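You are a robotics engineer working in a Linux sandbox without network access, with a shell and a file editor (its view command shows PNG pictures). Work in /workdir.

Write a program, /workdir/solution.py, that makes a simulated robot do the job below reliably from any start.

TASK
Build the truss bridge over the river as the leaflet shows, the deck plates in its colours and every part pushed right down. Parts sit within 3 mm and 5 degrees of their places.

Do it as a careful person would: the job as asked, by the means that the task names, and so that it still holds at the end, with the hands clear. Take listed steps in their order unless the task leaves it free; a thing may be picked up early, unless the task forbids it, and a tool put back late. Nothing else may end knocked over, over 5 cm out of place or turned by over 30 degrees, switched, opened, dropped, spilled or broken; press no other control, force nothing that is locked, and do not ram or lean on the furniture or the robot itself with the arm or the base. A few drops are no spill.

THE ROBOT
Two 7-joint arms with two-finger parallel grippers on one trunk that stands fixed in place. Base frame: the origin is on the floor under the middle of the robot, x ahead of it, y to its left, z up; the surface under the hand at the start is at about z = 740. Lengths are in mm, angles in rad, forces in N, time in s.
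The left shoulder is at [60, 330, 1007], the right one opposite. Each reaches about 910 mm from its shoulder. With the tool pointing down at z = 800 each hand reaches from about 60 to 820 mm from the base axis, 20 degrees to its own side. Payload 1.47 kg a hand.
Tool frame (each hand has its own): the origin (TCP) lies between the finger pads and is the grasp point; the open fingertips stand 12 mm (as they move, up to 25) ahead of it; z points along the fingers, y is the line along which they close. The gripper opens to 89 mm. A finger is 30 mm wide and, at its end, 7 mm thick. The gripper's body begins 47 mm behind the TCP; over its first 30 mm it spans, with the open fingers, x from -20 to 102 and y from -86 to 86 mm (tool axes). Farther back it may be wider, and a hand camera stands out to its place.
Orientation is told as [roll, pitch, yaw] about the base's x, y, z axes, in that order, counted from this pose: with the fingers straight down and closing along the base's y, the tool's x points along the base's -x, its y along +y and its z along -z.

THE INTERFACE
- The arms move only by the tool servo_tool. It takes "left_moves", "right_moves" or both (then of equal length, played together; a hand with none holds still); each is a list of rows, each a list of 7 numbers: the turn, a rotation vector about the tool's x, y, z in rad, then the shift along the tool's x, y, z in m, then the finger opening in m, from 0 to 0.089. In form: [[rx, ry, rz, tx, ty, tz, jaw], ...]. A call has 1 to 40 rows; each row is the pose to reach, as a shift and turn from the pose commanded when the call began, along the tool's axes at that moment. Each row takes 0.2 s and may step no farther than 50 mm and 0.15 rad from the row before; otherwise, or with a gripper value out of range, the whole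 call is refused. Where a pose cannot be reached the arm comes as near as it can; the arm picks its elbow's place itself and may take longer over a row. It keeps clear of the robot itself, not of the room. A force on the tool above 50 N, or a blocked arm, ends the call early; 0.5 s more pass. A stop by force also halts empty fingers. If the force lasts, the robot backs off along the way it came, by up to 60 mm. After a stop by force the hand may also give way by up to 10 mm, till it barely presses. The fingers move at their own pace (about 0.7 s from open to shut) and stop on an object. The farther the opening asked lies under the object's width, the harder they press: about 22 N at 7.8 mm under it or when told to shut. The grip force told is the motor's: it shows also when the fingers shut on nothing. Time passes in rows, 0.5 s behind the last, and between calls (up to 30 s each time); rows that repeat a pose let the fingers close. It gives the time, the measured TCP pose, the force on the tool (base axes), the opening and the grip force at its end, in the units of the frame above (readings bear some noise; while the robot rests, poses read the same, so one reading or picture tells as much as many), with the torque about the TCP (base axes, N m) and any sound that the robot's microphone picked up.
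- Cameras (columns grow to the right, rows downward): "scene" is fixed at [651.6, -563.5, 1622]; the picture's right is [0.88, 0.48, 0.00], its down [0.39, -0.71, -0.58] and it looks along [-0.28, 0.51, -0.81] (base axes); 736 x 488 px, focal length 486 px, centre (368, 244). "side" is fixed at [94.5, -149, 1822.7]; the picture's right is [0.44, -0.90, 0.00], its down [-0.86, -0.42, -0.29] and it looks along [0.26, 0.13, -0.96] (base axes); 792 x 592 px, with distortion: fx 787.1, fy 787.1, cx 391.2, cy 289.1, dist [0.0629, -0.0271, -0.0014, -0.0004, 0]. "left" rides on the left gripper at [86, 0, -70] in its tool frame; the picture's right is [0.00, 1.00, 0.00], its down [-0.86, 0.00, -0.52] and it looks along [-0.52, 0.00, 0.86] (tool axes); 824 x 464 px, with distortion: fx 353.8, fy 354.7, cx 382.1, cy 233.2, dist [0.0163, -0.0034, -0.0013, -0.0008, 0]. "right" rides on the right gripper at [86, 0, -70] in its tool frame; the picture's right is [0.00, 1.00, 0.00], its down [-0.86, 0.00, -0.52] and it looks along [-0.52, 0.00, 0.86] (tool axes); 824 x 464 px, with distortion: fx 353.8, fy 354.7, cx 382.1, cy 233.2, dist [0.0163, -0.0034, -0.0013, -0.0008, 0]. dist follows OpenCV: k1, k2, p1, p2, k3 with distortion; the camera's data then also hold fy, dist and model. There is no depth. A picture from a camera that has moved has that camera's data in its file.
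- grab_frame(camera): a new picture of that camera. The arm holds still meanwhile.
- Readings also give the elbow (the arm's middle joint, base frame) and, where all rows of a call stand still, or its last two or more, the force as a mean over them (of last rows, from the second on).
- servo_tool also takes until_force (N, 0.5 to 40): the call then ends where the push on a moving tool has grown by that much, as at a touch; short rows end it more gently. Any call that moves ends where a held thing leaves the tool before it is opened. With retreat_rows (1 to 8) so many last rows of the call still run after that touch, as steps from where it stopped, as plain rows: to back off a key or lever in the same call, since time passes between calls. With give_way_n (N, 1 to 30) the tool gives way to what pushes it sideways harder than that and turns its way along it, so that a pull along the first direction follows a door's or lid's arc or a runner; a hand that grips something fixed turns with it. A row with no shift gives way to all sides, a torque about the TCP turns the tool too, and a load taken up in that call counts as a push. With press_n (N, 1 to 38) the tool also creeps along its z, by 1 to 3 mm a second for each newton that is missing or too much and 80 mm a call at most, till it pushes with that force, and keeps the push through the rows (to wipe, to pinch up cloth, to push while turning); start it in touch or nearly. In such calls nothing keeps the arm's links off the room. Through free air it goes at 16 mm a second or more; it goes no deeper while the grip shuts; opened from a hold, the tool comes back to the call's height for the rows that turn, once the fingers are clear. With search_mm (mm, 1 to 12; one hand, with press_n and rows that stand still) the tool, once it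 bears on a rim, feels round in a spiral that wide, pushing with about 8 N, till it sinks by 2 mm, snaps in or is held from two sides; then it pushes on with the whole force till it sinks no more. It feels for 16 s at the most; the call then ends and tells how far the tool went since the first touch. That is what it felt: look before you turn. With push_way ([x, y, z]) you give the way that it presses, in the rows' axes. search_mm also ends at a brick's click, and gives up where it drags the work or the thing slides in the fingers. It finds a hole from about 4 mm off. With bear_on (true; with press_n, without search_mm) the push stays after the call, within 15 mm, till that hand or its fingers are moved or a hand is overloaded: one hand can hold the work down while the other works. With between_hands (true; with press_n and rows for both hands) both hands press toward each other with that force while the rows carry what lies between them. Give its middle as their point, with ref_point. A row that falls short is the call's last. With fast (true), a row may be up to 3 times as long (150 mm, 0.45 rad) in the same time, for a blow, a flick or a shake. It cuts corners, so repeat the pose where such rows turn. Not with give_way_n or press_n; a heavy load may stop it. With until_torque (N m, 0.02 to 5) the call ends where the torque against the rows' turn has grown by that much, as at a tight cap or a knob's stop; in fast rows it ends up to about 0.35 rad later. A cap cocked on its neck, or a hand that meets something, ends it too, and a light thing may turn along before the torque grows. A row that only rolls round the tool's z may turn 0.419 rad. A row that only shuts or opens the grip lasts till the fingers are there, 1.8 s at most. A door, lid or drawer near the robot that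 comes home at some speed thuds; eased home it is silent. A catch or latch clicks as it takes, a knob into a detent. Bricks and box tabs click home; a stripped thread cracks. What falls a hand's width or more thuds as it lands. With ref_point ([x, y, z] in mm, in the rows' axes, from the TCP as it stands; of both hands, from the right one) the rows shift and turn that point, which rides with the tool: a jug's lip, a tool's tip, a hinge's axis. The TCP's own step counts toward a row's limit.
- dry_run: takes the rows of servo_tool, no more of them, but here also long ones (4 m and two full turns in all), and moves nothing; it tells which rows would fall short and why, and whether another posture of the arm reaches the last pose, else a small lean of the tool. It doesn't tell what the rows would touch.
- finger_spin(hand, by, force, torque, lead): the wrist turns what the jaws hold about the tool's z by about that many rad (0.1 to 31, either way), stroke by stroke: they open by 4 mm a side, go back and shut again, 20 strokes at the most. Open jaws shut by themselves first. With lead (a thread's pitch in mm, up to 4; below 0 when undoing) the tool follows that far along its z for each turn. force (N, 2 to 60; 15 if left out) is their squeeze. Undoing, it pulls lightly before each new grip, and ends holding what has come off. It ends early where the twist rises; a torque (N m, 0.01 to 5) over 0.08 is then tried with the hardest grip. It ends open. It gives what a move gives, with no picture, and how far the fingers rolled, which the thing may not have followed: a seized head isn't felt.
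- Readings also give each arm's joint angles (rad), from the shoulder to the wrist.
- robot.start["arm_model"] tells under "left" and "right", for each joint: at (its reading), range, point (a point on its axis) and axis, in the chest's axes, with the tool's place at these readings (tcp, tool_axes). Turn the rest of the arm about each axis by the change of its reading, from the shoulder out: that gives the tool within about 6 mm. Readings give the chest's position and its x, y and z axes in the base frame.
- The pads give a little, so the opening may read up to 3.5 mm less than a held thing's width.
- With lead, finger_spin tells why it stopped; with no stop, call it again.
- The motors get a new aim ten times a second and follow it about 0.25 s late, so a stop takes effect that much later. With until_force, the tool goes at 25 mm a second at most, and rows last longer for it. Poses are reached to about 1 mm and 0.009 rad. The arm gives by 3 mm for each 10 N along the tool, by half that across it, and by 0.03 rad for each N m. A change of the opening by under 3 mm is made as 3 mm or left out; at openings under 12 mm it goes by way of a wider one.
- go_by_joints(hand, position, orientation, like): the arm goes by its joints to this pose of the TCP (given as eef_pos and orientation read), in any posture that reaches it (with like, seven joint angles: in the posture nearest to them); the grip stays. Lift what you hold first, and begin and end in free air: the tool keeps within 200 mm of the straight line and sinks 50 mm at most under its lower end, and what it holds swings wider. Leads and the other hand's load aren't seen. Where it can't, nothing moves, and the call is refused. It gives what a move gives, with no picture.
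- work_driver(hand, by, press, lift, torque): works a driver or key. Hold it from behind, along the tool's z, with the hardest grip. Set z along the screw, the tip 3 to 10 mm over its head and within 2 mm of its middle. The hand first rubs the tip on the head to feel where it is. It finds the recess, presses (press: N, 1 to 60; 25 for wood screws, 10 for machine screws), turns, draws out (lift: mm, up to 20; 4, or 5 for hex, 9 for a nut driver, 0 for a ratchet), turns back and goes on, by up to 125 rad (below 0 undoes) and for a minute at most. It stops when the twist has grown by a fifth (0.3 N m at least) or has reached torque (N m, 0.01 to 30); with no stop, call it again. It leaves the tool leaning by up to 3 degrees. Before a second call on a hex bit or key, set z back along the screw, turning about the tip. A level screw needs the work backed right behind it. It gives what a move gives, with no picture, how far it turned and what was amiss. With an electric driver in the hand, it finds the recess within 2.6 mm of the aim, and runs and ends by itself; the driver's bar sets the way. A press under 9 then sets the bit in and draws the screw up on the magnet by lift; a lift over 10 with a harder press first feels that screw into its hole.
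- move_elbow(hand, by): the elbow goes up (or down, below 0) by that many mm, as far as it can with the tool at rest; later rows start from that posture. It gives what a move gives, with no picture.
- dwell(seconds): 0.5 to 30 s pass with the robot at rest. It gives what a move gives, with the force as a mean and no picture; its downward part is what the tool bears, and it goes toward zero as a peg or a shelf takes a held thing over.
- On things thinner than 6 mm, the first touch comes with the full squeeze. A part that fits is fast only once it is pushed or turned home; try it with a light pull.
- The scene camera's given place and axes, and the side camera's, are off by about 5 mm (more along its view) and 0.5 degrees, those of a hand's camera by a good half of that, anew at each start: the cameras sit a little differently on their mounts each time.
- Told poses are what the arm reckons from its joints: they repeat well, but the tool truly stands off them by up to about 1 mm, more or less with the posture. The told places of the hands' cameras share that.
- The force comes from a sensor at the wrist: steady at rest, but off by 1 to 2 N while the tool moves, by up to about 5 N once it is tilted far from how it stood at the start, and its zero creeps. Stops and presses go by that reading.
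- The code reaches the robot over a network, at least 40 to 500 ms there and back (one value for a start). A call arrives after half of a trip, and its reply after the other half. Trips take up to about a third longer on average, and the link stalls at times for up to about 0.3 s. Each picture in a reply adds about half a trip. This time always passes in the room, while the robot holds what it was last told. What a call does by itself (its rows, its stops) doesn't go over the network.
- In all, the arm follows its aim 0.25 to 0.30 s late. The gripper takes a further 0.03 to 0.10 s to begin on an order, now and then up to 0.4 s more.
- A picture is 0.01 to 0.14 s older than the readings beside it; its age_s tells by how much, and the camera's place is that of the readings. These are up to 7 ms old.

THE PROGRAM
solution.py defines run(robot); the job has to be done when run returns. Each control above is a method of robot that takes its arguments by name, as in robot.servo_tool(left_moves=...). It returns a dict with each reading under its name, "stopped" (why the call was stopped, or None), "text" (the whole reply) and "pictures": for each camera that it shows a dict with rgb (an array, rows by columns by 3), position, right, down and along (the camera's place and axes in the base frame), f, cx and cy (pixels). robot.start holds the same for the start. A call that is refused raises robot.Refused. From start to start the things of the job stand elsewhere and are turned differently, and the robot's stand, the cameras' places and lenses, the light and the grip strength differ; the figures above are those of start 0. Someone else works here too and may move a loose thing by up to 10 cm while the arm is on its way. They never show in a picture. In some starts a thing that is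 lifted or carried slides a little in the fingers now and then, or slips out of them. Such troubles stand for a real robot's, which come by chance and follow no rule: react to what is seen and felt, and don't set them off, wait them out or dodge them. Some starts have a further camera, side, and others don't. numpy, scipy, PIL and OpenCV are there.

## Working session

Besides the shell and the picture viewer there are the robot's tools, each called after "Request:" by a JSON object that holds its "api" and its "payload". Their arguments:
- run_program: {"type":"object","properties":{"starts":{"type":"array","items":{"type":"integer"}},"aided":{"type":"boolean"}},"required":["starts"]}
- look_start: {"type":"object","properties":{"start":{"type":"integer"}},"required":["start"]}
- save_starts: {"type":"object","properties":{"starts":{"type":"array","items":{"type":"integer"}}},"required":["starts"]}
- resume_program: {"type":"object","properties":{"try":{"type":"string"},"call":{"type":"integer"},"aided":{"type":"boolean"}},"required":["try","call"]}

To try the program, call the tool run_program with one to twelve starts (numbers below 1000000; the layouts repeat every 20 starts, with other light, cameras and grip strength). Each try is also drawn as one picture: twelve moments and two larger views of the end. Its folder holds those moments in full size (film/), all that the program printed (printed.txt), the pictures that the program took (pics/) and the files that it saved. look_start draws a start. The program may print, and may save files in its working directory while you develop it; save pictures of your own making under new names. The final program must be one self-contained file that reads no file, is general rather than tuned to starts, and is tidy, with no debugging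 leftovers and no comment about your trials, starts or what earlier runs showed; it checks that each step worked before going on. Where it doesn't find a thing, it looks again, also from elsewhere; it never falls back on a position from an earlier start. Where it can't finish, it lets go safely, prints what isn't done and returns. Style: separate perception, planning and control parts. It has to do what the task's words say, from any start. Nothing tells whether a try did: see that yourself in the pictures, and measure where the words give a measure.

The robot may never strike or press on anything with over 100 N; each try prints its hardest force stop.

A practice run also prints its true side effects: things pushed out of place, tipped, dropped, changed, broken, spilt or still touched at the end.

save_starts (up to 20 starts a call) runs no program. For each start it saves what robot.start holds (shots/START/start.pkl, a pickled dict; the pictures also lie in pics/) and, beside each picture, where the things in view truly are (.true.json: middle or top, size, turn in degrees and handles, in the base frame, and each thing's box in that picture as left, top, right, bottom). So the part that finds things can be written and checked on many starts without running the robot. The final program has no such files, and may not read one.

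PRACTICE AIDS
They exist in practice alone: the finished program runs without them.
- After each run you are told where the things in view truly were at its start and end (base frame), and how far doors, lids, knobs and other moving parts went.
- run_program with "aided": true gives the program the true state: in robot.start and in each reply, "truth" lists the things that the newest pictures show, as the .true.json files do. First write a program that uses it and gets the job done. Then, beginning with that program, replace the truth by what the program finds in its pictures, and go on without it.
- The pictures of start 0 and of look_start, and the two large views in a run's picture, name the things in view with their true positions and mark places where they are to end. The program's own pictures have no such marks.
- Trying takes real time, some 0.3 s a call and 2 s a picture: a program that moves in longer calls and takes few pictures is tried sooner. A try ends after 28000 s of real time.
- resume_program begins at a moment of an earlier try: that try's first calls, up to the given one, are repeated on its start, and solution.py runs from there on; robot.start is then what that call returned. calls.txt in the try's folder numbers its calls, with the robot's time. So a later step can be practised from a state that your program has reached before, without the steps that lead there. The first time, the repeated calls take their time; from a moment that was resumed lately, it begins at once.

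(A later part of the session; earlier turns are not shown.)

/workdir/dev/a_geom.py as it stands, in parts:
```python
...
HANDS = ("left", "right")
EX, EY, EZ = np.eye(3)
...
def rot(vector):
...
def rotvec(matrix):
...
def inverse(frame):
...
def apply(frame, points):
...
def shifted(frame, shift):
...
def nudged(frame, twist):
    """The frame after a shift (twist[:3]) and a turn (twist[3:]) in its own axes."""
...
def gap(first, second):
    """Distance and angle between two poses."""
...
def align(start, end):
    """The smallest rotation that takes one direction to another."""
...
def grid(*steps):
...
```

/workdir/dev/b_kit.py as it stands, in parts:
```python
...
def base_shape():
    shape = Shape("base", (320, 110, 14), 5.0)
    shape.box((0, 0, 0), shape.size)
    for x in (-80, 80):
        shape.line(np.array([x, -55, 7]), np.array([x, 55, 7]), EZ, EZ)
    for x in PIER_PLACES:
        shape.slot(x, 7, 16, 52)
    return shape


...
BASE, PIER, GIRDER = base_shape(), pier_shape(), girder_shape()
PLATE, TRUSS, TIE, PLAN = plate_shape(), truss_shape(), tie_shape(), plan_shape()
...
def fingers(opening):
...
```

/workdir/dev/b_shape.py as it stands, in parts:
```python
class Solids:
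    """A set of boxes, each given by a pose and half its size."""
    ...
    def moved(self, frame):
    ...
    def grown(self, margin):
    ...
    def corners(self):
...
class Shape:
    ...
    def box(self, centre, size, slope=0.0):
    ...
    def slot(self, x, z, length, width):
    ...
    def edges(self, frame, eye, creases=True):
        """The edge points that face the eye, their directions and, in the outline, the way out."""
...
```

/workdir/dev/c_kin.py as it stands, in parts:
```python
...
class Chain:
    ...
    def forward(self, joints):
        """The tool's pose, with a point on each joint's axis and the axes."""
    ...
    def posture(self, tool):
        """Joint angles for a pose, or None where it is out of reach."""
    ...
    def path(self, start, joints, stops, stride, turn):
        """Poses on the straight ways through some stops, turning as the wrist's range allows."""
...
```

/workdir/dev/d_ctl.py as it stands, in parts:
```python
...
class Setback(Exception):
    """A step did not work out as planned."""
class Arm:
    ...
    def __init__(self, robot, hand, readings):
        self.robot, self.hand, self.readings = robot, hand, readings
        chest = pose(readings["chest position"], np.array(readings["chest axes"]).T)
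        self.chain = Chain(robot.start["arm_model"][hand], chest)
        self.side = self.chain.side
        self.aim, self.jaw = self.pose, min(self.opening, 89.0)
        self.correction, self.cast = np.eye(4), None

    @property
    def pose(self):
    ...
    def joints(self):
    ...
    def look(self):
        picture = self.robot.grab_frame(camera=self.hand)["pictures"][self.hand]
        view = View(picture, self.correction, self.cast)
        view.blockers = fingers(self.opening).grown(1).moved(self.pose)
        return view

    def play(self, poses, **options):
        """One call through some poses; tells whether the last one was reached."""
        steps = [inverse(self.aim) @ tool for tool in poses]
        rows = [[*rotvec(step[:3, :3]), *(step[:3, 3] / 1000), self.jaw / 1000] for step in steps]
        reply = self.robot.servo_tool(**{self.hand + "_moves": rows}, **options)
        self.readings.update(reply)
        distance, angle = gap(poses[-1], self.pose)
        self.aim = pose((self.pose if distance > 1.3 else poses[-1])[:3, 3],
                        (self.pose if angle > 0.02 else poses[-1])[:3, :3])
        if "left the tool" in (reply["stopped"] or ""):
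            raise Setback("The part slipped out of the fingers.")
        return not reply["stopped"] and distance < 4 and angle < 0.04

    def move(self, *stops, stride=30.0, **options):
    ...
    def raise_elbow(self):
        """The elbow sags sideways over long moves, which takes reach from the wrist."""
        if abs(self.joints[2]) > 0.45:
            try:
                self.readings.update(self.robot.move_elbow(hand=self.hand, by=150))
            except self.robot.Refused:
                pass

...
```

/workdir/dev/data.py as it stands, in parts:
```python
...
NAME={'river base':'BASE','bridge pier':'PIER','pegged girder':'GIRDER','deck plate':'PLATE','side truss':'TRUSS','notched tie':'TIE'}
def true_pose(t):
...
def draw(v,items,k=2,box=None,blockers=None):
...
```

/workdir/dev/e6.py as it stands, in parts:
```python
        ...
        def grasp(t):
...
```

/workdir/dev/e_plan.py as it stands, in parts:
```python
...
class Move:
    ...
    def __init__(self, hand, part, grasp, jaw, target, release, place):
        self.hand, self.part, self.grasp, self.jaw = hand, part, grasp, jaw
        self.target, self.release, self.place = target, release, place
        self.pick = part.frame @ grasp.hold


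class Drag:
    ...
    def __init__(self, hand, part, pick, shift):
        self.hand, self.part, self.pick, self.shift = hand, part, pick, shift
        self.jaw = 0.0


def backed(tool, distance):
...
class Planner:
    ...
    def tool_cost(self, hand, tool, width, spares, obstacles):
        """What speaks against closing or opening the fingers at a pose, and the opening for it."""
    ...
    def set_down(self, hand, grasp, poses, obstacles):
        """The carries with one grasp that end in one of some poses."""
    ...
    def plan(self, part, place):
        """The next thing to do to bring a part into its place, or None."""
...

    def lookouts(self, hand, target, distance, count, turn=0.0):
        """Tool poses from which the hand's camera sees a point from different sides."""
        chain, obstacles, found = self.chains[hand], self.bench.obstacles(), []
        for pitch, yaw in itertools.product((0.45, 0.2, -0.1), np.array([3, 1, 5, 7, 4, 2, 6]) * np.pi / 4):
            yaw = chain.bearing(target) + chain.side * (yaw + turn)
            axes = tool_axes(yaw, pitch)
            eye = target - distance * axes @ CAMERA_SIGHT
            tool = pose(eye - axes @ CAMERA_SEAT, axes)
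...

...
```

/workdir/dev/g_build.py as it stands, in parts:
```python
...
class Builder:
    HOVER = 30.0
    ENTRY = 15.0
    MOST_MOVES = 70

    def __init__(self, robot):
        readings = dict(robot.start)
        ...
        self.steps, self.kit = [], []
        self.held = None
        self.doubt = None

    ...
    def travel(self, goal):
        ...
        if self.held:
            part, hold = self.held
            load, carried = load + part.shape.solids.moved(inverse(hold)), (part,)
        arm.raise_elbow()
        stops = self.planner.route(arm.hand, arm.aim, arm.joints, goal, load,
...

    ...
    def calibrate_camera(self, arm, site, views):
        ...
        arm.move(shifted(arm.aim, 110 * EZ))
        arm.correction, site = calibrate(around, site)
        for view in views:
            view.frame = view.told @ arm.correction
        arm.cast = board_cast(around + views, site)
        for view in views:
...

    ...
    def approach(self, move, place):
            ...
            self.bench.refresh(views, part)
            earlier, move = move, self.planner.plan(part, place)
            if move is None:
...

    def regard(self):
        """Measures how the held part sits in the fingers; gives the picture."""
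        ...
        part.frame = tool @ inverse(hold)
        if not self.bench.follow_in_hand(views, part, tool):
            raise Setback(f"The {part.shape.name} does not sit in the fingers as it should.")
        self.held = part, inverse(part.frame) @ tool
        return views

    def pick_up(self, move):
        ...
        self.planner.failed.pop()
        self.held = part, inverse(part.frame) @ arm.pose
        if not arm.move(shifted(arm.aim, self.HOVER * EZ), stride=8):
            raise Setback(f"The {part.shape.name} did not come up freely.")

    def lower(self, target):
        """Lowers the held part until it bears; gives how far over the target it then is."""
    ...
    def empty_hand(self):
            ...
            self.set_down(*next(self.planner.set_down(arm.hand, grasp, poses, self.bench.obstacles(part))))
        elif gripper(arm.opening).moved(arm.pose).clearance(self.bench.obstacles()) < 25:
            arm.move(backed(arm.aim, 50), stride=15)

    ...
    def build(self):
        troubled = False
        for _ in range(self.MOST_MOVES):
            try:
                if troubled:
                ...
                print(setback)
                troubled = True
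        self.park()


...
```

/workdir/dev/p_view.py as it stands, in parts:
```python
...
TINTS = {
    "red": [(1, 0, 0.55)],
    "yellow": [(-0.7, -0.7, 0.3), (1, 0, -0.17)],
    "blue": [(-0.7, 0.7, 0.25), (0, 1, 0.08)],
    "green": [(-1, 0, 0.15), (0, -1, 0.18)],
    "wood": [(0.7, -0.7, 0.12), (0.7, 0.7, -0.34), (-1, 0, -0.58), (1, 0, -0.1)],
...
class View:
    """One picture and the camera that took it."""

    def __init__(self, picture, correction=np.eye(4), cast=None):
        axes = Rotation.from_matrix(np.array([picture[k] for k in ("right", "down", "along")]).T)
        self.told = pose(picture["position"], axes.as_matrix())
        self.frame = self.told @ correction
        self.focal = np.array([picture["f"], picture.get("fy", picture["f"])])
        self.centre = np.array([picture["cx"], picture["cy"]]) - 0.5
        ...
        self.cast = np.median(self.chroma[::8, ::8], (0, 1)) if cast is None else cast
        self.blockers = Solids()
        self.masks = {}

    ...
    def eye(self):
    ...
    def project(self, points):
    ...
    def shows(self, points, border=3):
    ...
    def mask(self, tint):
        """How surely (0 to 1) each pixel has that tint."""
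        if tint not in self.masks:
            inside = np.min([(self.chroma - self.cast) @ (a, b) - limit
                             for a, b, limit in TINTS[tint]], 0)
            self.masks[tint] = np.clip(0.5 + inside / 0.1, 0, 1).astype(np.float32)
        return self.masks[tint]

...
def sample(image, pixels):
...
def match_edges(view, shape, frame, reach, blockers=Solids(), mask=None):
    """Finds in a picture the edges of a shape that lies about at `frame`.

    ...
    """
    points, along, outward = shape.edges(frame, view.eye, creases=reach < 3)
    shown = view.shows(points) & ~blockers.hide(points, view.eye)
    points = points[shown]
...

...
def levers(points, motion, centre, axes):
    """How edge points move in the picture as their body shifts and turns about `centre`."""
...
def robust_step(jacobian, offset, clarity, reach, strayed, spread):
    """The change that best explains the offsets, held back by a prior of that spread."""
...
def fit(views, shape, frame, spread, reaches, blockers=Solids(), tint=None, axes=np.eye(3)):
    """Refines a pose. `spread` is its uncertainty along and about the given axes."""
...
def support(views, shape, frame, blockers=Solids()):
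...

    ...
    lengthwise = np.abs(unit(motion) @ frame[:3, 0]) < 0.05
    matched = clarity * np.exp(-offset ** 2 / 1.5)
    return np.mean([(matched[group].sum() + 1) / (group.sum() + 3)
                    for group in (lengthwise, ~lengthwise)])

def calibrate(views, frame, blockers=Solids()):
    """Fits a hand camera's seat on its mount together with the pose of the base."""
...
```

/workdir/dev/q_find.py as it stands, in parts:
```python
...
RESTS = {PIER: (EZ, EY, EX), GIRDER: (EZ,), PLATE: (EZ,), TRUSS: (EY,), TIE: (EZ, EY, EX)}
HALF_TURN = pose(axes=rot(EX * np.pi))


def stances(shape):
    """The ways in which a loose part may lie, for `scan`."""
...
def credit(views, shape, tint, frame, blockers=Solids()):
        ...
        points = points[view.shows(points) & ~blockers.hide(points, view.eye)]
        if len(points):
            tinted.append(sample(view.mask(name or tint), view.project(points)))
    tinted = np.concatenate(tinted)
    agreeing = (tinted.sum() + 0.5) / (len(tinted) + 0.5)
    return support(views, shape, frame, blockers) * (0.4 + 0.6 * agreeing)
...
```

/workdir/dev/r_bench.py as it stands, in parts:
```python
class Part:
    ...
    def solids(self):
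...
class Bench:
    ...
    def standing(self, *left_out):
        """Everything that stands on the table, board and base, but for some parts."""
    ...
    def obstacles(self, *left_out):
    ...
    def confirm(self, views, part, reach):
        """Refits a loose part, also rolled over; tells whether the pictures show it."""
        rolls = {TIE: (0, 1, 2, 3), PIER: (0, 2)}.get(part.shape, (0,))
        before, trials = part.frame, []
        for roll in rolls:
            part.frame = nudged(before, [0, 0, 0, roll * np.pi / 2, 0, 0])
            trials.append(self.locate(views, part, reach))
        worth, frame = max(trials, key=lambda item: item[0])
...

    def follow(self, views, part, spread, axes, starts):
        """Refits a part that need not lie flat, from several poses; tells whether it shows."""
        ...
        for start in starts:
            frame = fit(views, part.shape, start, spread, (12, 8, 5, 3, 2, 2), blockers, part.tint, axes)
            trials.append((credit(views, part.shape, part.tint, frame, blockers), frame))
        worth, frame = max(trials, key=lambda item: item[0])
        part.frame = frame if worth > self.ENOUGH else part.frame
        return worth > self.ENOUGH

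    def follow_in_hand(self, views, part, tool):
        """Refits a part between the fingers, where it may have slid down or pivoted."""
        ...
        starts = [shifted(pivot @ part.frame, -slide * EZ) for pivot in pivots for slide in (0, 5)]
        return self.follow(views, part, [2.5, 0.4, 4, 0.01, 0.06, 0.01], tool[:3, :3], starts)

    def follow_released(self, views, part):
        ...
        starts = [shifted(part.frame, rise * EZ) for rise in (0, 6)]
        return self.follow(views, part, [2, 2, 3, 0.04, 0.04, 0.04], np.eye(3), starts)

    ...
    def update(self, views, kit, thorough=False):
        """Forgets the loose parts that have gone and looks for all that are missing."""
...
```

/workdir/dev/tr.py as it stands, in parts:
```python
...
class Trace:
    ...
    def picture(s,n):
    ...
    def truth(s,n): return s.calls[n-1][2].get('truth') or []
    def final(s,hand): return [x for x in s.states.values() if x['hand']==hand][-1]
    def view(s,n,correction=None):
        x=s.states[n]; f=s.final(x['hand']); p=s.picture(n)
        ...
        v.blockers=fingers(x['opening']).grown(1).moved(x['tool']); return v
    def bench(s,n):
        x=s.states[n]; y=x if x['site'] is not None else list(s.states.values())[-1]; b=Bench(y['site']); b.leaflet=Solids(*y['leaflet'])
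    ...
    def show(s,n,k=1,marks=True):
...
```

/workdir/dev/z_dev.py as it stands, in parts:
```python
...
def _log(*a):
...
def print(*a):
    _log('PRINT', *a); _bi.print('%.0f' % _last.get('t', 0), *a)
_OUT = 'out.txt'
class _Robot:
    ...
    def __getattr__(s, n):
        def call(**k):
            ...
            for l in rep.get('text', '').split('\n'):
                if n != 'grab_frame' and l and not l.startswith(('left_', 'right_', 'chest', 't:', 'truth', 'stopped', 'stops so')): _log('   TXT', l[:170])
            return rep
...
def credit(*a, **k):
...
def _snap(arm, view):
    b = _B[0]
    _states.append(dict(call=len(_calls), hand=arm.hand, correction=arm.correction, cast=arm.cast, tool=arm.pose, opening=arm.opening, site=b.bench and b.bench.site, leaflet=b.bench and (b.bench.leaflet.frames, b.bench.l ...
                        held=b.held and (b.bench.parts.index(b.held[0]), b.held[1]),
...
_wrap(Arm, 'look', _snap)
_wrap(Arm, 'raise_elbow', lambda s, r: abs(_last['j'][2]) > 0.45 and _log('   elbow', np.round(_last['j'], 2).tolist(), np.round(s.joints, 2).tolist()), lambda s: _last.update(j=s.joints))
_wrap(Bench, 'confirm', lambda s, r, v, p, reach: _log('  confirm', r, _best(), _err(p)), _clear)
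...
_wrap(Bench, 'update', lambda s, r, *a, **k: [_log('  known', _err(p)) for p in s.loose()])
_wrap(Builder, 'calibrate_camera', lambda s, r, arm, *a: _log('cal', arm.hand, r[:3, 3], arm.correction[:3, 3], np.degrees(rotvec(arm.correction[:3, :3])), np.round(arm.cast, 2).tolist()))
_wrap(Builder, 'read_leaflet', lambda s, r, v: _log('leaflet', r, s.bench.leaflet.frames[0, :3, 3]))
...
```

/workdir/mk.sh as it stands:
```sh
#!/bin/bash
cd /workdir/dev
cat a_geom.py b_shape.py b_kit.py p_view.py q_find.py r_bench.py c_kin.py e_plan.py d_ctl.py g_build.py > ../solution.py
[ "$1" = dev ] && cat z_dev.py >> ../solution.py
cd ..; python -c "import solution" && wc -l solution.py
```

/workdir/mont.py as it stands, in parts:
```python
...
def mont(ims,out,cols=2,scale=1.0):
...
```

```bash
cd /workdir && python - <<'E'
import sys; sys.path.insert(0,'/workdir/dev')
from tr import *
T=Trace('009_start101')
for n in (147,148,150,151,153,154,155,158,172,173,174,175):
    name,k,r=T.calls[n-1]
    if name!='grab_frame': print(n,name,[x for x in k],r['t'],r['right_eef_pos'],r['right_wrist_force'],r['right_opening'])
print(np.array(T.calls[152][1]['right_moves'])[:,3:6]*1000)
print(T.calls[147][2]['text'][-700:])
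E
```

```text
147 servo_tool ['right_moves', 'until_force'] 287.9 [369.1, -9.7, 837.8] [0.5, 0.4, 1.8] 50.0
148 servo_tool ['right_moves', 'press_n', 'push_way'] 289.1 [369.1, -9.7, 837.7] [-1.7, -1.5, 11.0] 50.0
150 servo_tool ['right_moves'] 291.4 [369.1, -9.7, 837.8] [0.4, -0.4, 0.8] 62.1
151 servo_tool ['right_moves'] 293.2 [368.9, -10.9, 913.3] [0.4, -0.4, 0.7] 62.1
153 servo_tool ['right_moves'] 297.4 [339.2, -416.0, 996.1] [0.6, -0.2, 0.8] 62.1
154 move_elbow ['hand', 'by'] 299.2 [339.2, -415.6, 995.8] [0.5, -0.3, 0.8] 62.1
155 servo_tool ['left_moves'] 301.3 [339.2, -415.9, 995.7] [0.4, -0.4, 0.8] 62.1
158 servo_tool ['left_moves', 'until_force'] 305.2 [339.3, -415.8, 995.8] [0.6, -0.5, 0.6] 62.1
172 move_elbow ['hand', 'by'] 327.9 [339.3, -415.8, 995.8] [0.3, -0.4, 0.8] 62.1
173 servo_tool ['left_moves'] 333.2 [339.3, -415.8, 995.7] [0.4, -0.5, 0.7] 62.1
174 servo_tool ['left_moves'] 334.5 [339.3, -415.7, 995.8] [0.4, -0.5, 0.8] 62.1
175 servo_tool ['right_moves'] 336.6 [336.1, -333.0, 855.1] [0.4, -0.3, 0.9] 68.0
[[ -29.     -1.67   -5.79]
 [ -58.01   -3.34  -11.58]
 [ -87.01   -5.01  -17.37]
 [-116.01   -6.68  -23.16]
 [-145.02   -8.34  -28.95]
 [-174.02  -10.01  -34.74]
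 [-203.02  -11.68  -40.53]
 [-232.02  -13.35  -46.33]
 [-261.03  -15.02  -52.12]
 [-290.03  -16.69  -57.91]
 [-319.03  -18.36  -63.7 ]
 [-348.04  -20.03  -69.49]
 [-377.04  -21.69  -75.28]
 [-406.04  -23.36  -81.07]
 [-406.04  -23.36  -81.07]]
9]
left_torque: [0.02, -0.02, 0.0]
left_opening: 54.3
left_finger_force: 0.0
left_joint angles: [0.836, -1.035, -0.798, 2.449, -0.661, 1.566, -1.211]
left_elbow: [-67.9, 527.9, 1187.9]
right_eef_pos: [369.1, -9.7, 837.7]
right_orientation: [0.003, -0.004, -1.581]
right_wrist_force: [-1.7, -1.5, 11.0]
right_mean force: [-1.61, -0.63, 8.69]
right_torque: [-0.05, 0.21, 0.03]
right_opening: 50.0
right_finger_force: 27.7
right_joint angles: [0.445, 0.124, 0.361, 2.309, -0.073, 0.719, -0.702]
right_elbow: [129.2, -277.1, 1292.0]
right joints allow a turn about the tool's z of: [3.84, -2.443]
chest position: [-0.3, -0.1, 1006.9]
chest axes: [[1.0, 0.0, 0.0002], [0.0, 1.0, 0.0], [-0.0002, 0.0, 1.0]]
```

```bash
cd /workdir && python - <<'E'
p='dev/p_view.py'; s=open(p).read()
s=s.replace('''    """One picture and the camera that took it."""

    def __init__(self, picture, correction=np.eye(4), cast=None):
        axes = Rotation.from_matrix(np.array([picture[k] for k in ("right", "down", "along")]).T)
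        self.told = pose(picture["position"], axes.as_matrix())
        self.frame = self.told @ correction
''','''    """One picture from a hand's camera, which has its seat in the frame of the tool."""

    def __init__(self, picture, tool, opening, seat, cast=None):
        self.tool, self.frame = tool, tool @ seat
''')
s=s.replace('''        self.blockers = Solids()
        self.masks''','''        self.blockers = fingers(opening).grown(1).moved(tool)
        self.masks''')
old=s[s.index('def calibrate('):]
new='''def calibrate(views, seat, frame):
    """Fits a hand camera's seat on its mount together with the pose of the base."""
    spread = [4, 4, 4, 0.01, 0.01, 0.01, 10, 10, 1, 0.003, 0.003, 0.05]
    strayed = np.zeros(12)
    for reach in (14, 10, 6, 4, 3, 2, 2):
        rows = []
        for view in views:
            view.frame = view.tool @ seat
            points, motion, offset, clarity = match_edges(view, BASE, frame, reach)
            rows.append((np.c_[-levers(points, motion, view.eye, view.frame[:3, :3]),
                               levers(points, motion, frame[:3, 3], frame[:3, :3])], offset, clarity))
        step = robust_step(*map(np.concatenate, zip(*rows)), reach, strayed, spread)
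        strayed += step
        seat, frame = nudged(seat, step[:6]), nudged(frame, step[6:])
    return seat, pose(frame[:3, 3], align(frame[:3, 2], EZ) @ frame[:3, :3])
'''
s=s.replace(old,new)
open(p,'w').write(s)
p='dev/b_kit.py'; s=open(p).read()
s=s.replace('''    shape.box((0, 0, 0), shape.size)
    for x in (-80, 80):''','''    shape.solids = Solids(pose(), shape.size / 2)
    shape.slot(0, 7, 320, 110)
    for x in (-80, 80):''')
open(p,'w').write(s)
p='dev/tr.py'; s=open(p).read()
old=s[s.index("    def view(s,n"):s.index("    def bench(s,n)")]
new='''    def seat(s,hand):
        f=s.final(hand)
        if 'seat' in f: return f['seat']
        if hand not in s.__dict__:
            N=[n for n in s.states if s.states[n]['hand']==hand][:5]; p=s.picture(N[0])
            seat=inverse(s.states[N[0]]['tool'])@pose(p['position'],Rotation.from_matrix(np.array([p[k] for k in('right','down','along')]).T).as_matrix())
            s.__dict__[hand]=calibrate([s.view(n,seat) for n in N[1:]],seat,list(s.states.values())[-1]['site'])
        return s.__dict__[hand][0]
    def view(s,n,seat=None):
        x=s.states[n]; f=s.final(x['hand']); p=s.picture(n)
        v=View(p,x['tool'],x['opening'],s.seat(x['hand']) if seat is None else seat,f['cast']); v.rgb=p['rgb']; v.opening=x['opening']; v.n=n
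        return v
'''
s=s.replace(old,new); open(p,'w').write(s)
E
cat > v/c1.py <<'E'
import sys; sys.path.insert(0,'/workdir/dev')
from tr import *
for run in sys.argv[1:]:
  T=Trace(run); ns=list(T.states)
  for hand in HANDS:
    N=[n for n in ns if T.states[n]['hand']==hand][1:5]
    B=true_pose([t for t in T.truth(N[0]) if t['name']=='river base'][0]); seat=T.seat(hand)
    print(run,hand,seat[:3,3],T.__dict__[hand][1][:3,3]-B[:3,3])
    for n in N:
        v=T.view(n)
        f=fit([v],BASE,B,[5,5,5,.03,.03,.03],(6,4,2,2,2))
        p,m,o,c=match_edges(v,BASE,f,2)
        print('  ',n,'base seen off',(f-B)[:3,3],np.degrees(rotvec(f[:3,:3]@B[:3,:3].T)),'rms %.2f'%np.sqrt(np.average(np.minimum(o*o,1),weights=c)))
E
python v/c1.py 009_start101 009_start112
```

```text
009_start101 left [ 85.02  -3.83 -68.6 ] [ 0.36 -0.25 -0.59]
   8 base seen off [ 0.35 -0.42 -0.38] [ 0.11 -0.1   0.  ] rms 0.37
   10 base seen off [ 0.32 -0.3  -0.97] [ 0.23 -0.05  0.08] rms 0.38
   12 base seen off [ 0.29 -0.18 -0.84] [-0.05  0.06  0.01] rms 0.41
   14 base seen off [ 0.3   0.3  -0.98] [-0.18 -0.04  0.05] rms 0.39
009_start101 right [ 85.86   0.67 -67.64] [-0.15  0.55 -0.52]
   23 base seen off [-0.3   0.49 -0.56] [0.18 0.19 0.01] rms 0.39
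   25 base seen off [-0.02  0.51 -0.42] [ 0.08  0.23 -0.11] rms 0.38
   27 base seen off [-0.21  0.47 -0.57] [ 0.21  0.08 -0.09] rms 0.39
   29 base seen off [-0.08  0.58 -0.49] [ 0.05 -0.12 -0.04] rms 0.37
009_start112 left [ 87.9    1.39 -68.02] [ 0.27  0.48 -0.45]
   8 base seen off [ 0.48  0.16 -0.42] [ 0.2  -0.03  0.67] rms 0.39
   10 base seen off [ 0.13  0.51 -0.46] [ 0.11 -0.34  0.07] rms 0.35
   12 base seen off [ 0.24  0.47 -0.65] [-0.03 -0.02  0.23] rms 0.38
   14 base seen off [ 0.26  0.45 -0.65] [0.03 0.03 0.29] rms 0.41
009_start112 right [ 84.22  -2.66 -67.56] [-0.71  0.71 -0.42]
   23 base seen off [-0.61  0.48 -0.51] [0.03 0.01 0.11] rms 0.37
   25 base seen off [-0.8   0.83 -0.18] [ 0.02  0.02 -0.12] rms 0.37
   27 base seen off [-0.77  0.74 -0.64] [-0.01  0.14 -0.02] rms 0.39
   29 base seen off [-0.91  0.51 -0.37] [ 0.03 -0.72  0.18] rms 0.34
```

```bash
cd /workdir && cat > v/c5.py <<'E'
import sys; sys.path.insert(0,'/workdir/dev')
from tr import *
T=Trace(sys.argv[1]); ims=[]
NM={v.lower():k for k,v in NAME.items()}
def centre(p):
    c=p.shape.solids.corners().reshape(-1,3); return apply(p.frame,(c.min(0)+c.max(0))/2)
for n in T.states:
    if n>int(sys.argv[2]) or not T.states[n]['held']: continue
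    b=T.bench(n); v=T.view(n); p=b.held[0]; b.ENOUGH=0
    t0=time.time(); b.follow_in_hand([v],p,v.tool)
    t=min([t for t in T.truth(n) if t['name']==NM[p.shape.name]],key=lambda t:np.linalg.norm(t['centre']-centre(p)))
    print(n,p.shape.name,'cr %.2f'%credit([v],p.shape,p.tint,p.frame,b.standing(p)),'err',centre(p)-t['centre'],'in tool',apply(inverse(v.tool),p.frame[:3,3]),np.degrees(rotvec(v.tool[:3,:3].T@p.frame[:3,:3]@ (np.round(v.tool[:3,:3].T@p.frame[:3,:3])).T)),'%.1fs'%(time.time()-t0))
    if str(n) in sys.argv[3:]: ims.append(draw(v,[(p.shape,p.frame)],2,blockers=b.standing(p)))
if ims: mont(ims,'v/a.png',1)
E
python v/c5.py 009_start101 175; python v/c5.py 009_start112 95 87 66
```

```text
45 pier cr 0.76 err [-0.2   0.54 -0.57] in tool [-0.71  0.1  25.97] [ 0.22  0.32 -0.  ] 0.2s
50 pier cr 0.73 err [-0.2   0.38 -0.7 ] in tool [-0.48  0.24 25.6 ] [-0.07 -0.25 -0.16] 0.2s
64 pier cr 0.77 err [ 0.8  -0.9  -1.29] in tool [ 0.2  -0.33 25.99] [ 0.52 -0.4  -0.25] 0.2s
68 pier cr 0.76 err [-0.23 -0.45 -1.11] in tool [ 0.08 -0.36 26.  ] [ 0.48 -0.44 -0.16] 0.2s
103 girder cr 0.70 err [ 0.22 -0.2  -1.22] in tool [-19.79  -0.33  20.24] [ 0.07 -0.64  0.18] 0.3s
107 girder cr 0.75 err [-0.48  0.53 -0.76] in tool [-19.74  -0.45  20.12] [ 0.13 -0.8   0.22] 0.3s
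119 plate cr 0.82 err [ 0.22  0.67 -0.81] in tool [-2.01 -0.39 21.09] [-0.11 -0.76  0.39] 0.1s
123 plate cr 0.79 err [-0.1  -0.11 -1.35] in tool [-1.95 -0.29 21.03] [-0.21 -0.76  0.23] 0.1s
138 plate cr 0.68 err [-0.35 -0.34 -1.11] in tool [-3.78 -0.1  18.7 ] [ 0.23  1.04 -0.15] 0.1s
143 plate cr 0.81 err [-0.24  0.5  -0.4 ] in tool [-2.65  0.09 17.91] [ 0.38  0.93 -0.04] 0.1s
145 plate cr 0.71 err [ 0.27 -0.27 -0.33] in tool [-3.54  0.04 18.49] [ 0.45  1.18 -0.05] 0.1s
149 plate cr 0.80 err [ 0.23  0.53 -0.25] in tool [-2.69  0.1  17.96] [0.46 0.85 0.08] 0.1s
164 plate cr 0.77 err [-0.1   0.49 -0.74] in tool [-0.37 -0.27 19.44] [ 0.42  0.61 -0.07] 0.1s
168 plate cr 0.80 err [-0.41  0.56 -1.1 ] in tool [-0.29 -0.48 19.4 ] [ 0.29 -0.18  0.07] 0.1s
45 pier cr 0.78 err [-0.57  0.32 -1.08] in tool [-0.44 -0.14 25.58] [-0.27 -0.13 -0.13] 0.2s
50 pier cr 0.78 err [-0.06  0.17 -0.95] in tool [-0.54 -0.17 24.45] [-0.21 -1.66 -0.1 ] 0.2s
66 pier cr 0.49 err [-0.47 -0.4  -1.9 ] in tool [-2.78 -0.15 25.9 ] [ 0.2  -1.87 -0.05] 0.2s
71 pier cr 0.45 err [-0.23  0.35 -1.89] in tool [-2.64 -0.4  25.7 ] [ 0.49 -2.06  0.05] 0.2s
87 girder cr 0.56 err [-0.22  0.34 -1.11] in tool [-0.68 -0.12 20.7 ] [ 0.2  -0.64 -0.1 ] 0.3s
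93 girder cr 0.47 err [-0.24 -0.05  0.05] in tool [-0.7   0.18 19.13] [ 0.58 -5.64 -0.45] 0.3s
```

View /workdir/v/a.png

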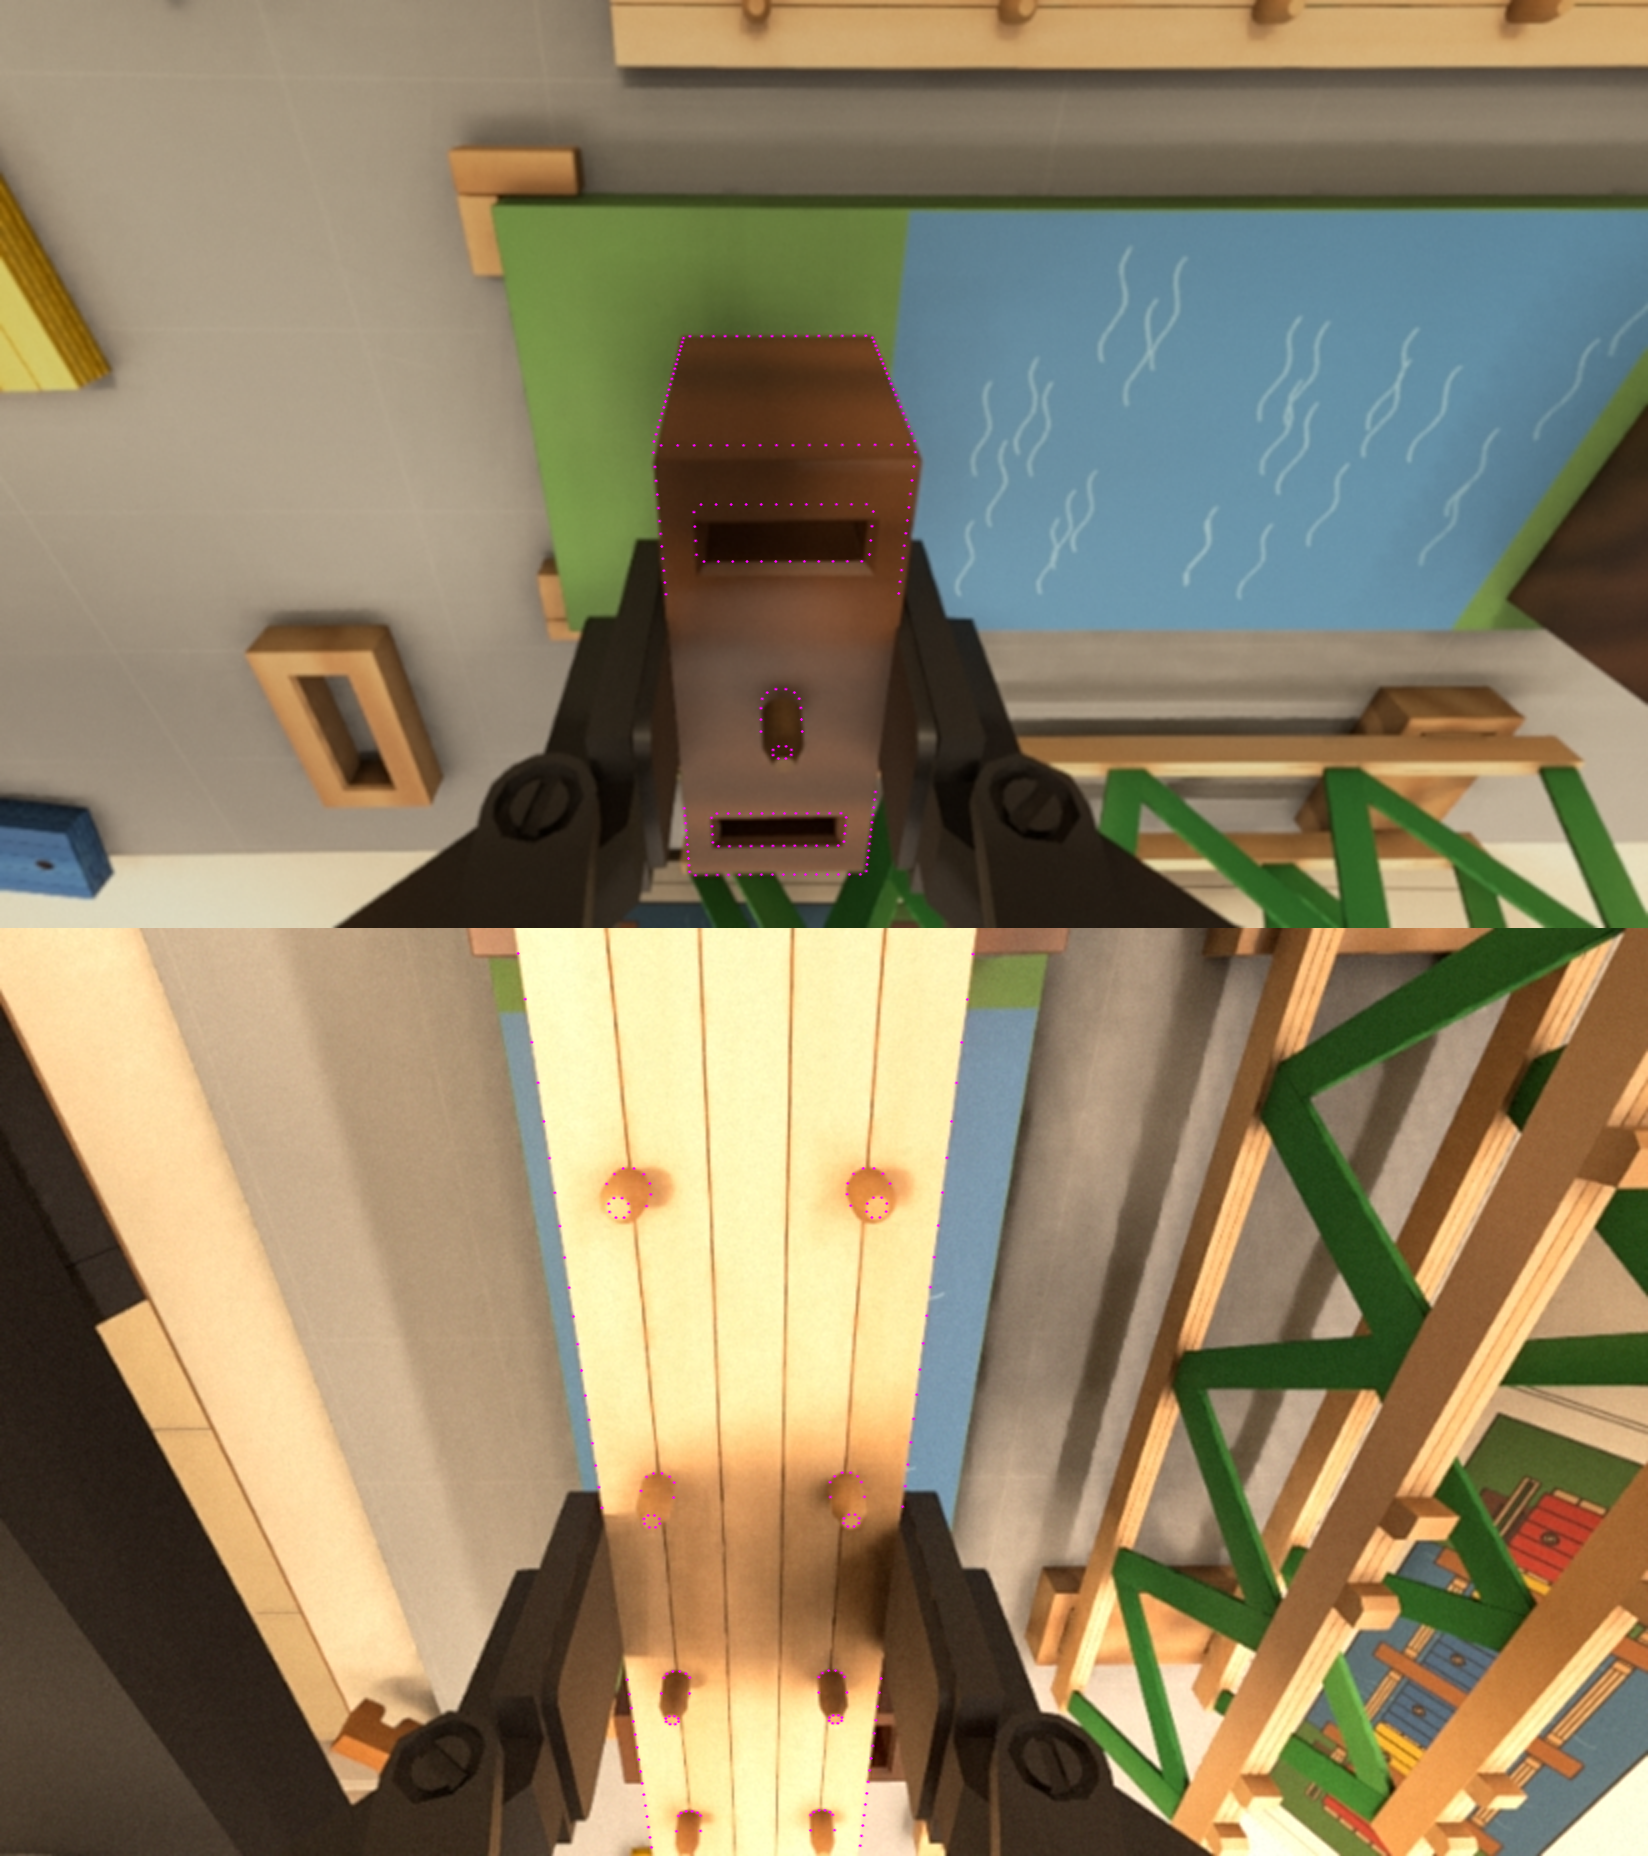

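```bash
cd /workdir && python - <<'E'
import sys; sys.path.insert(0,'/workdir/dev')
from tr import *
T=Trace('009_start112')
for n in (3,12,78,82,87):
    v=T.view(n); b=T.bench(n); g=[p for p in b.parts if p.shape is GIRDER] or [p for p in T.bench(78).parts if p.shape is GIRDER]
    P=apply(g[0].frame,grid(range(-120,121,30),[5],[5])); P=P[v.shows(P)]
    print(n,'mean',v.rgb.mean().round(),'cast',v.cast); print(sample(v.tone,v.project(P)).round().tolist()); print(sample(v.mask('wood'),v.project(P)))
mont([T.show(n,0.6,False) for n in (3,12,17,78,82,87)],'v/a.png',3)
for n in (3,17,19):
    v=T.view(n); P=apply(T.bench(78).site,grid(range(-450,-200,50),[230],[-18])); P=P[v.shows(P)]; print('table',sample(v.tone,v.project(P)).round().tolist())
E
```

```text
3 mean 157.0 cast [ 0.13 -0.18]
[[255.0, 235.0, 156.0], [255.0, 233.0, 154.0], [254.0, 224.0, 145.0], [254.0, 225.0, 149.0], [253.0, 228.0, 150.0], [254.0, 231.0, 153.0], [254.0, 226.0, 148.0], [254.0, 232.0, 155.0], [253.0, 233.0, 156.0]]
[0.45 0.54 0.92 0.75 0.72 0.59 0.81 0.47 0.44]
12 mean 140.0 cast [ 0.13 -0.18]
[[254.0, 219.0, 147.0], [255.0, 216.0, 143.0], [255.0, 217.0, 145.0], [254.0, 216.0, 144.0], [254.0, 212.0, 140.0], [254.0, 216.0, 144.0], [255.0, 219.0, 150.0]]
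[0.82 1.   0.97 0.99 1.   0.99 0.75]
78 mean 118.0 cast [ 0.13 -0.18]
[[255.0, 228.0, 157.0], [255.0, 229.0, 158.0], [255.0, 230.0, 157.0], [248.0, 179.0, 112.0], [253.0, 224.0, 149.0], [254.0, 226.0, 152.0], [253.0, 222.0, 153.0], [252.0, 223.0, 153.0]]
[0.44 0.41 0.45 1.   0.72 0.65 0.55 0.52]
82 mean 130.0 cast [ 0.13 -0.18]
[[232.0, 184.0, 115.0], [207.0, 170.0, 103.0], [206.0, 146.0, 81.0], [159.0, 107.0, 61.0], [229.0, 172.0, 100.0], [225.0, 184.0, 110.0]]
[1. 1. 1. 1. 1. 1.]
87 mean 136.0 cast [ 0.13 -0.18]
[[255.0, 247.0, 185.0], [254.0, 244.0, 178.0], [254.0, 197.0, 122.0], [146.0, 100.0, 59.0], [255.0, 230.0, 157.0], [255.0, 253.0, 189.0]]
[0.   0.   1.   1.   0.43 0.  ]
table [[253.0, 233.0, 180.0], [255.0, 239.0, 185.0], [254.0, 249.0, 197.0], [255.0, 254.0, 205.0]]
table [[248.0, 207.0, 158.0], [255.0, 255.0, 226.0], [255.0, 255.0, 241.0], [254.0, 254.0, 245.0], [255.0, 255.0, 242.0]]
table [[254.0, 224.0, 172.0], [254.0, 254.0, 232.0], [254.0, 254.0, 240.0], [255.0, 255.0, 244.0], [254.0, 254.0, 236.0]]
```

View /workdir/v/a.png

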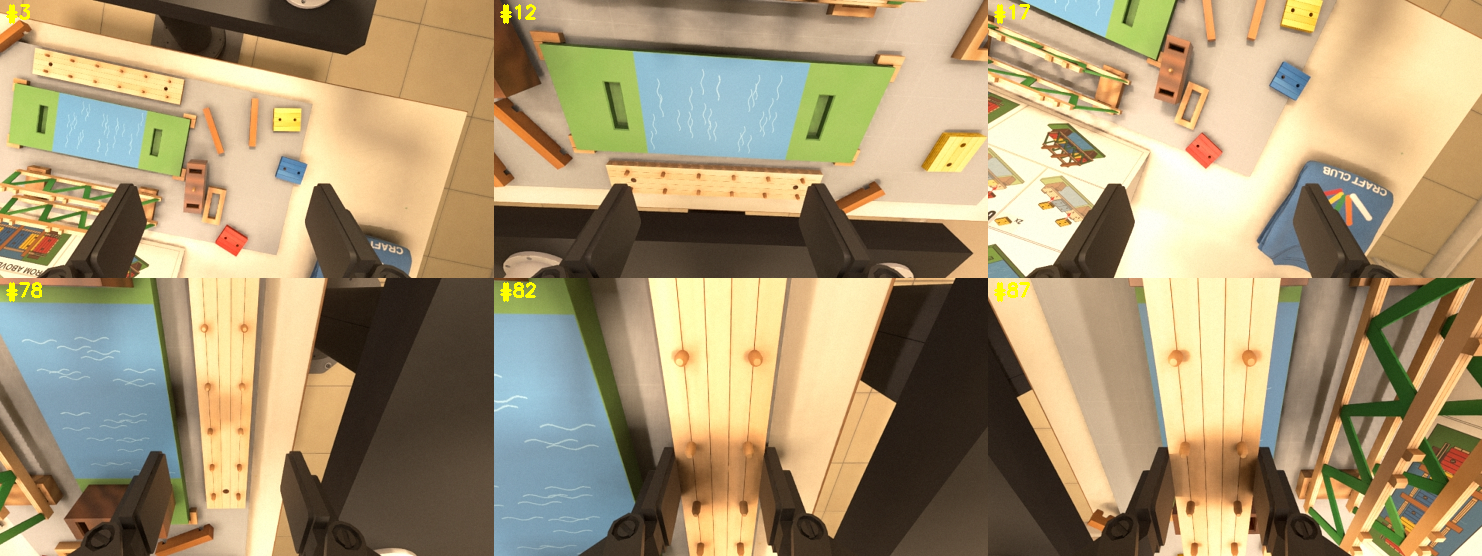

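```bash
cd /workdir && python - <<'E'
def sub(p,*pairs):
    s=open(p).read()
    for a,b in pairs:
        assert a in s,(p,a)
        s=s.replace(a,b)
    open(p,'w').write(s)
sub('dev/p_view.py',
('''            inside = np.min([(self.chroma - self.cast) @ (a, b) - limit
                             for a, b, limit in TINTS[tint]], 0)
''','''            red, blue = np.moveaxis(self.chroma - self.cast, 2, 0)
            overexposed = self.tone[..., 0] > 248
            red = np.where(overexposed, np.maximum(red, np.minimum(-0.8 * blue, 0.15)), red)
            inside = np.min([a * red + b * blue - limit for a, b, limit in TINTS[tint]], 0)
'''),
('''    points, along, outward = shape.edges(frame, view.eye, creases=reach < 3)
''','''    pixel_size = np.linalg.norm(frame[:3, 3] - view.eye) / view.focal[0]
    points, along, outward = shape.edges(frame, view.eye, creases=reach < 3 or reach * pixel_size < 2.3)
'''),
('''    matched = clarity * np.exp(-offset ** 2 / 1.5)
''','''    matched = clarity * np.exp(-offset ** 2 / np.maximum(1.5, 0.25 * np.square(motion).sum(1)))
'''))
sub('dev/q_find.py',
('''        if len(points):
            tinted.append(sample(view.mask(name or tint), view.project(points)))
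''','''        if len(points):
            pixels = view.project(points)
            tinted.append(sample(view.mask(name or tint), pixels)[sample(view.tone, pixels)[:, 1] < 245])
'''))
sub('dev/r_bench.py',
('''        """Refits a loose part, also rolled over; tells whether the pictures show it."""
        rolls = {TIE: (0, 1, 2, 3), PIER: (0, 2)}.get(part.shape, (0,))
        before, trials = part.frame, []
        for roll in rolls:
            part.frame = nudged(before, [0, 0, 0, roll * np.pi / 2, 0, 0])
''','''        """Refits a loose part, also in the poses that look alike; tells whether it shows."""
        before, trials = part.frame, []
        for other in [pose(), *LOOKALIKES.get(part.shape, [])]:
            part.frame = before @ other
'''),
('''    def follow(self, views, part, spread, axes, starts):''','''    def follow(self, views, part, spread, axes, starts, enough):'''),
('''(12, 8, 5, 3, 2, 2), blockers, part.tint, axes)''','''(12, 8, 6, 5, 4, 3, 2), blockers, part.tint, axes)'''),
('''        part.frame = frame if worth > self.ENOUGH else part.frame
        return worth > self.ENOUGH

    def follow_in_hand''','''        part.frame = frame if worth > enough else part.frame
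        return worth > enough

    def follow_in_hand'''),
('''tool[:3, :3], starts)''','''tool[:3, :3], starts, 0.45)'''),
('''np.eye(3), starts)''','''np.eye(3), starts, 0.45)'''))
sub('dev/q_find.py',
('''HALF_TURN = pose(axes=rot(EX * np.pi))
''','''HALF_TURN = pose(axes=rot(EX * np.pi))
LOOKALIKES = {PIER: [HALF_TURN], TIE: [pose(axes=rot(EX * k * np.pi / 2)) for k in (1, 2, 3)],
              GIRDER: [pose((x, 0, 0)) for x in (-88, -44, 44, 88)]}
'''))
sub('dev/e_plan.py',
('''        self.pick = part.frame @ grasp.hold
''','''        self.pick, self.width, self.origin = part.frame @ grasp.hold, grasp.width, part.frame
'''),
('''        self.jaw = 0.0
''','''        self.jaw, self.width, self.origin = 0.0, 0.0, part.frame
'''),
('''    def lookouts(self''','''    def revise(self, move):
        """Adapts a move to the part's newly measured pose; tells whether it is still good."""
        distance, angle = gap(move.origin, move.part.frame)
        move.pick, move.origin = move.part.frame @ inverse(move.origin) @ move.pick, move.part.frame
        cost, _ = self.tool_cost(move.hand, move.pick, move.width, (move.jaw - move.width,),
                                 self.bench.obstacles(move.part))
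        return distance < 10 and angle < 0.2 and np.isfinite(cost)

    def lookouts(self'''))
sub('dev/d_ctl.py',
('''        self.correction, self.cast = np.eye(4), None
''','''        picture = robot.start["pictures"][hand]
        axes = Rotation.from_matrix(np.array([picture[k] for k in ("right", "down", "along")]).T)
        self.seat, self.cast = inverse(self.pose) @ pose(picture["position"], axes.as_matrix()), None
'''),
('''        view = View(picture, self.correction, self.cast)
        view.blockers = fingers(self.opening).grown(1).moved(self.pose)
        return view
''','''        return View(picture, self.pose, self.opening, self.seat, self.cast)
'''),
('''        distance, angle = gap(poses[-1], self.pose)
        self.aim = pose((self.pose if distance > 1.3 else poses[-1])[:3, 3],
                        (self.pose if angle > 0.02 else poses[-1])[:3, :3])
        if "left the tool" in (reply["stopped"] or ""):
            raise Setback("The part slipped out of the fingers.")
        return not reply["stopped"] and distance < 4 and angle < 0.04
''','''        stopped, (distance, angle) = reply["stopped"] or "", gap(poses[-1], self.pose)
        if "now the measured one" in stopped or angle > 0.02:
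            self.aim = self.pose
        else:
            self.aim = pose((self.pose if distance > 1.3 else poses[-1])[:3, 3], poses[-1][:3, :3])
        if "left the tool" in stopped:
            raise Setback("The part slipped out of the fingers.")
        return not stopped and distance < 12 and angle < 0.06
'''),
('''        if abs(self.joints[2]) > 0.45:
            try:
                self.readings.update(self.robot.move_elbow(hand=self.hand, by=150))
''','''        upright = self.chain.posture(self.aim)
        if upright is None:
            return
        sag = self.chain.forward(upright)[1][3] - self.chain.forward(self.joints)[1][3]
        if np.linalg.norm(sag) > 70 and sag[2] > 5:
            try:
                self.readings.update(self.robot.move_elbow(hand=self.hand, by=float(sag[2])))
'''))
s=open('dev/g_build.py').read()
def between(s,a,b,new):
    i=s.index(a); j=s.index(b,i); return s[:i]+new+s[j:]
s=s.replace('''        arm.correction, site = calibrate(around, site)
        for view in views:
            view.frame = view.told @ arm.correction
''','''        arm.seat, site = calibrate(around, arm.seat, site)
        for view in around + views:
            view.frame = view.tool @ arm.seat
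''')
s=between(s,"            earlier, move = move,","    def regard",'''            if self.planner.revise(move):
                self.arm.move(backed(move.pick, 50))
                return move
            move = self.planner.plan(part, place)
            if move is None:
                break
        raise Setback(f"No sure way to take the {part.shape.name} was found.")

''')
s=s.replace('''        if not self.bench.follow_in_hand(views, part, tool):
            raise Setback(f"The {part.shape.name} does not sit in the fingers as it should.")
''','''        self.bench.follow_in_hand(views, part, tool)
''')
s=s.replace('''        self.held = part, inverse(part.frame) @ arm.pose
        if not''','''        self.held, self.move = (part, inverse(part.frame) @ arm.pose), move
        if not''')
s=s.replace("        self.held = None\n","        self.held = self.move = None\n")
s=between(s,"            part, hold = self.held\n            part.frame = arm.pose @ inverse(hold)\n            arm.move(shifted","        elif gripper",'''            arm.move(shifted(arm.aim, self.HOVER * EZ), stride=8)
            self.set_down(self.move.origin, self.move.jaw)
''')
s=s.replace('''        troubled = False
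        for _ in range(self.MOST_MOVES):
''','''        troubled, setbacks = False, 0
        for _ in range(self.MOST_MOVES):
''').replace('''                troubled = True
''','''                troubled, setbacks = True, setbacks + 1
                if setbacks == self.MOST_SETBACKS:
                    break
''').replace("    MOST_MOVES = 70\n","    MOST_MOVES = 70\n    MOST_SETBACKS = 12\n")
open('dev/g_build.py','w').write(s)
sub('dev/z_dev.py',
("correction=arm.correction","seat=arm.seat"),
("arm.correction[:3, 3], np.degrees(rotvec(arm.correction[:3, :3])), np.round(arm.cast, 2).tolist()","arm.seat[:3, 3], (100 * arm.cast).round()"),
("'stops so')):","'stops so', 'left joints', 'right joints')):"),
("abs(_last['j'][2]) > 0.45 and","np.abs(_last['j'] - s.joints).max() > 0.02 and"),
("_log('PRINT', *a); _bi.print('%.0f' % _last.get('t', 0), *a)","_log('PRINT', *a); _bi.print('%.0f' % _last.get('t', 0), str(a[0])[:70])"))
E
./mk.sh dev; python v/c5.py 009_start112 95
```

```text
1908 solution.py
45 pier cr 0.83 err [-0.56  0.32 -1.08] in tool [-0.44 -0.14 25.58] [-0.27 -0.12 -0.14] 0.2s
50 pier cr 0.82 err [-0.05  0.17 -0.95] in tool [-0.54 -0.17 24.44] [-0.21 -1.66 -0.1 ] 0.2s
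66 pier cr 0.72 err [-0.5  -0.44 -0.87] in tool [-2.75 -0.18 24.87] [0.79 0.35 0.14] 0.2s
71 pier cr 0.49 err [-0.23  0.35 -1.86] in tool [-2.64 -0.4  25.68] [ 0.48 -2.1   0.07] 0.2s
87 girder cr 0.80 err [-0.21  0.33 -1.12] in tool [-0.68 -0.1  20.71] [ 0.2  -0.64 -0.13] 0.3s
93 girder cr 0.61 err [-0.26  0.05 -0.2 ] in tool [-0.79  0.12 19.37] [ 0.75 -5.8  -0.49] 0.3s
```

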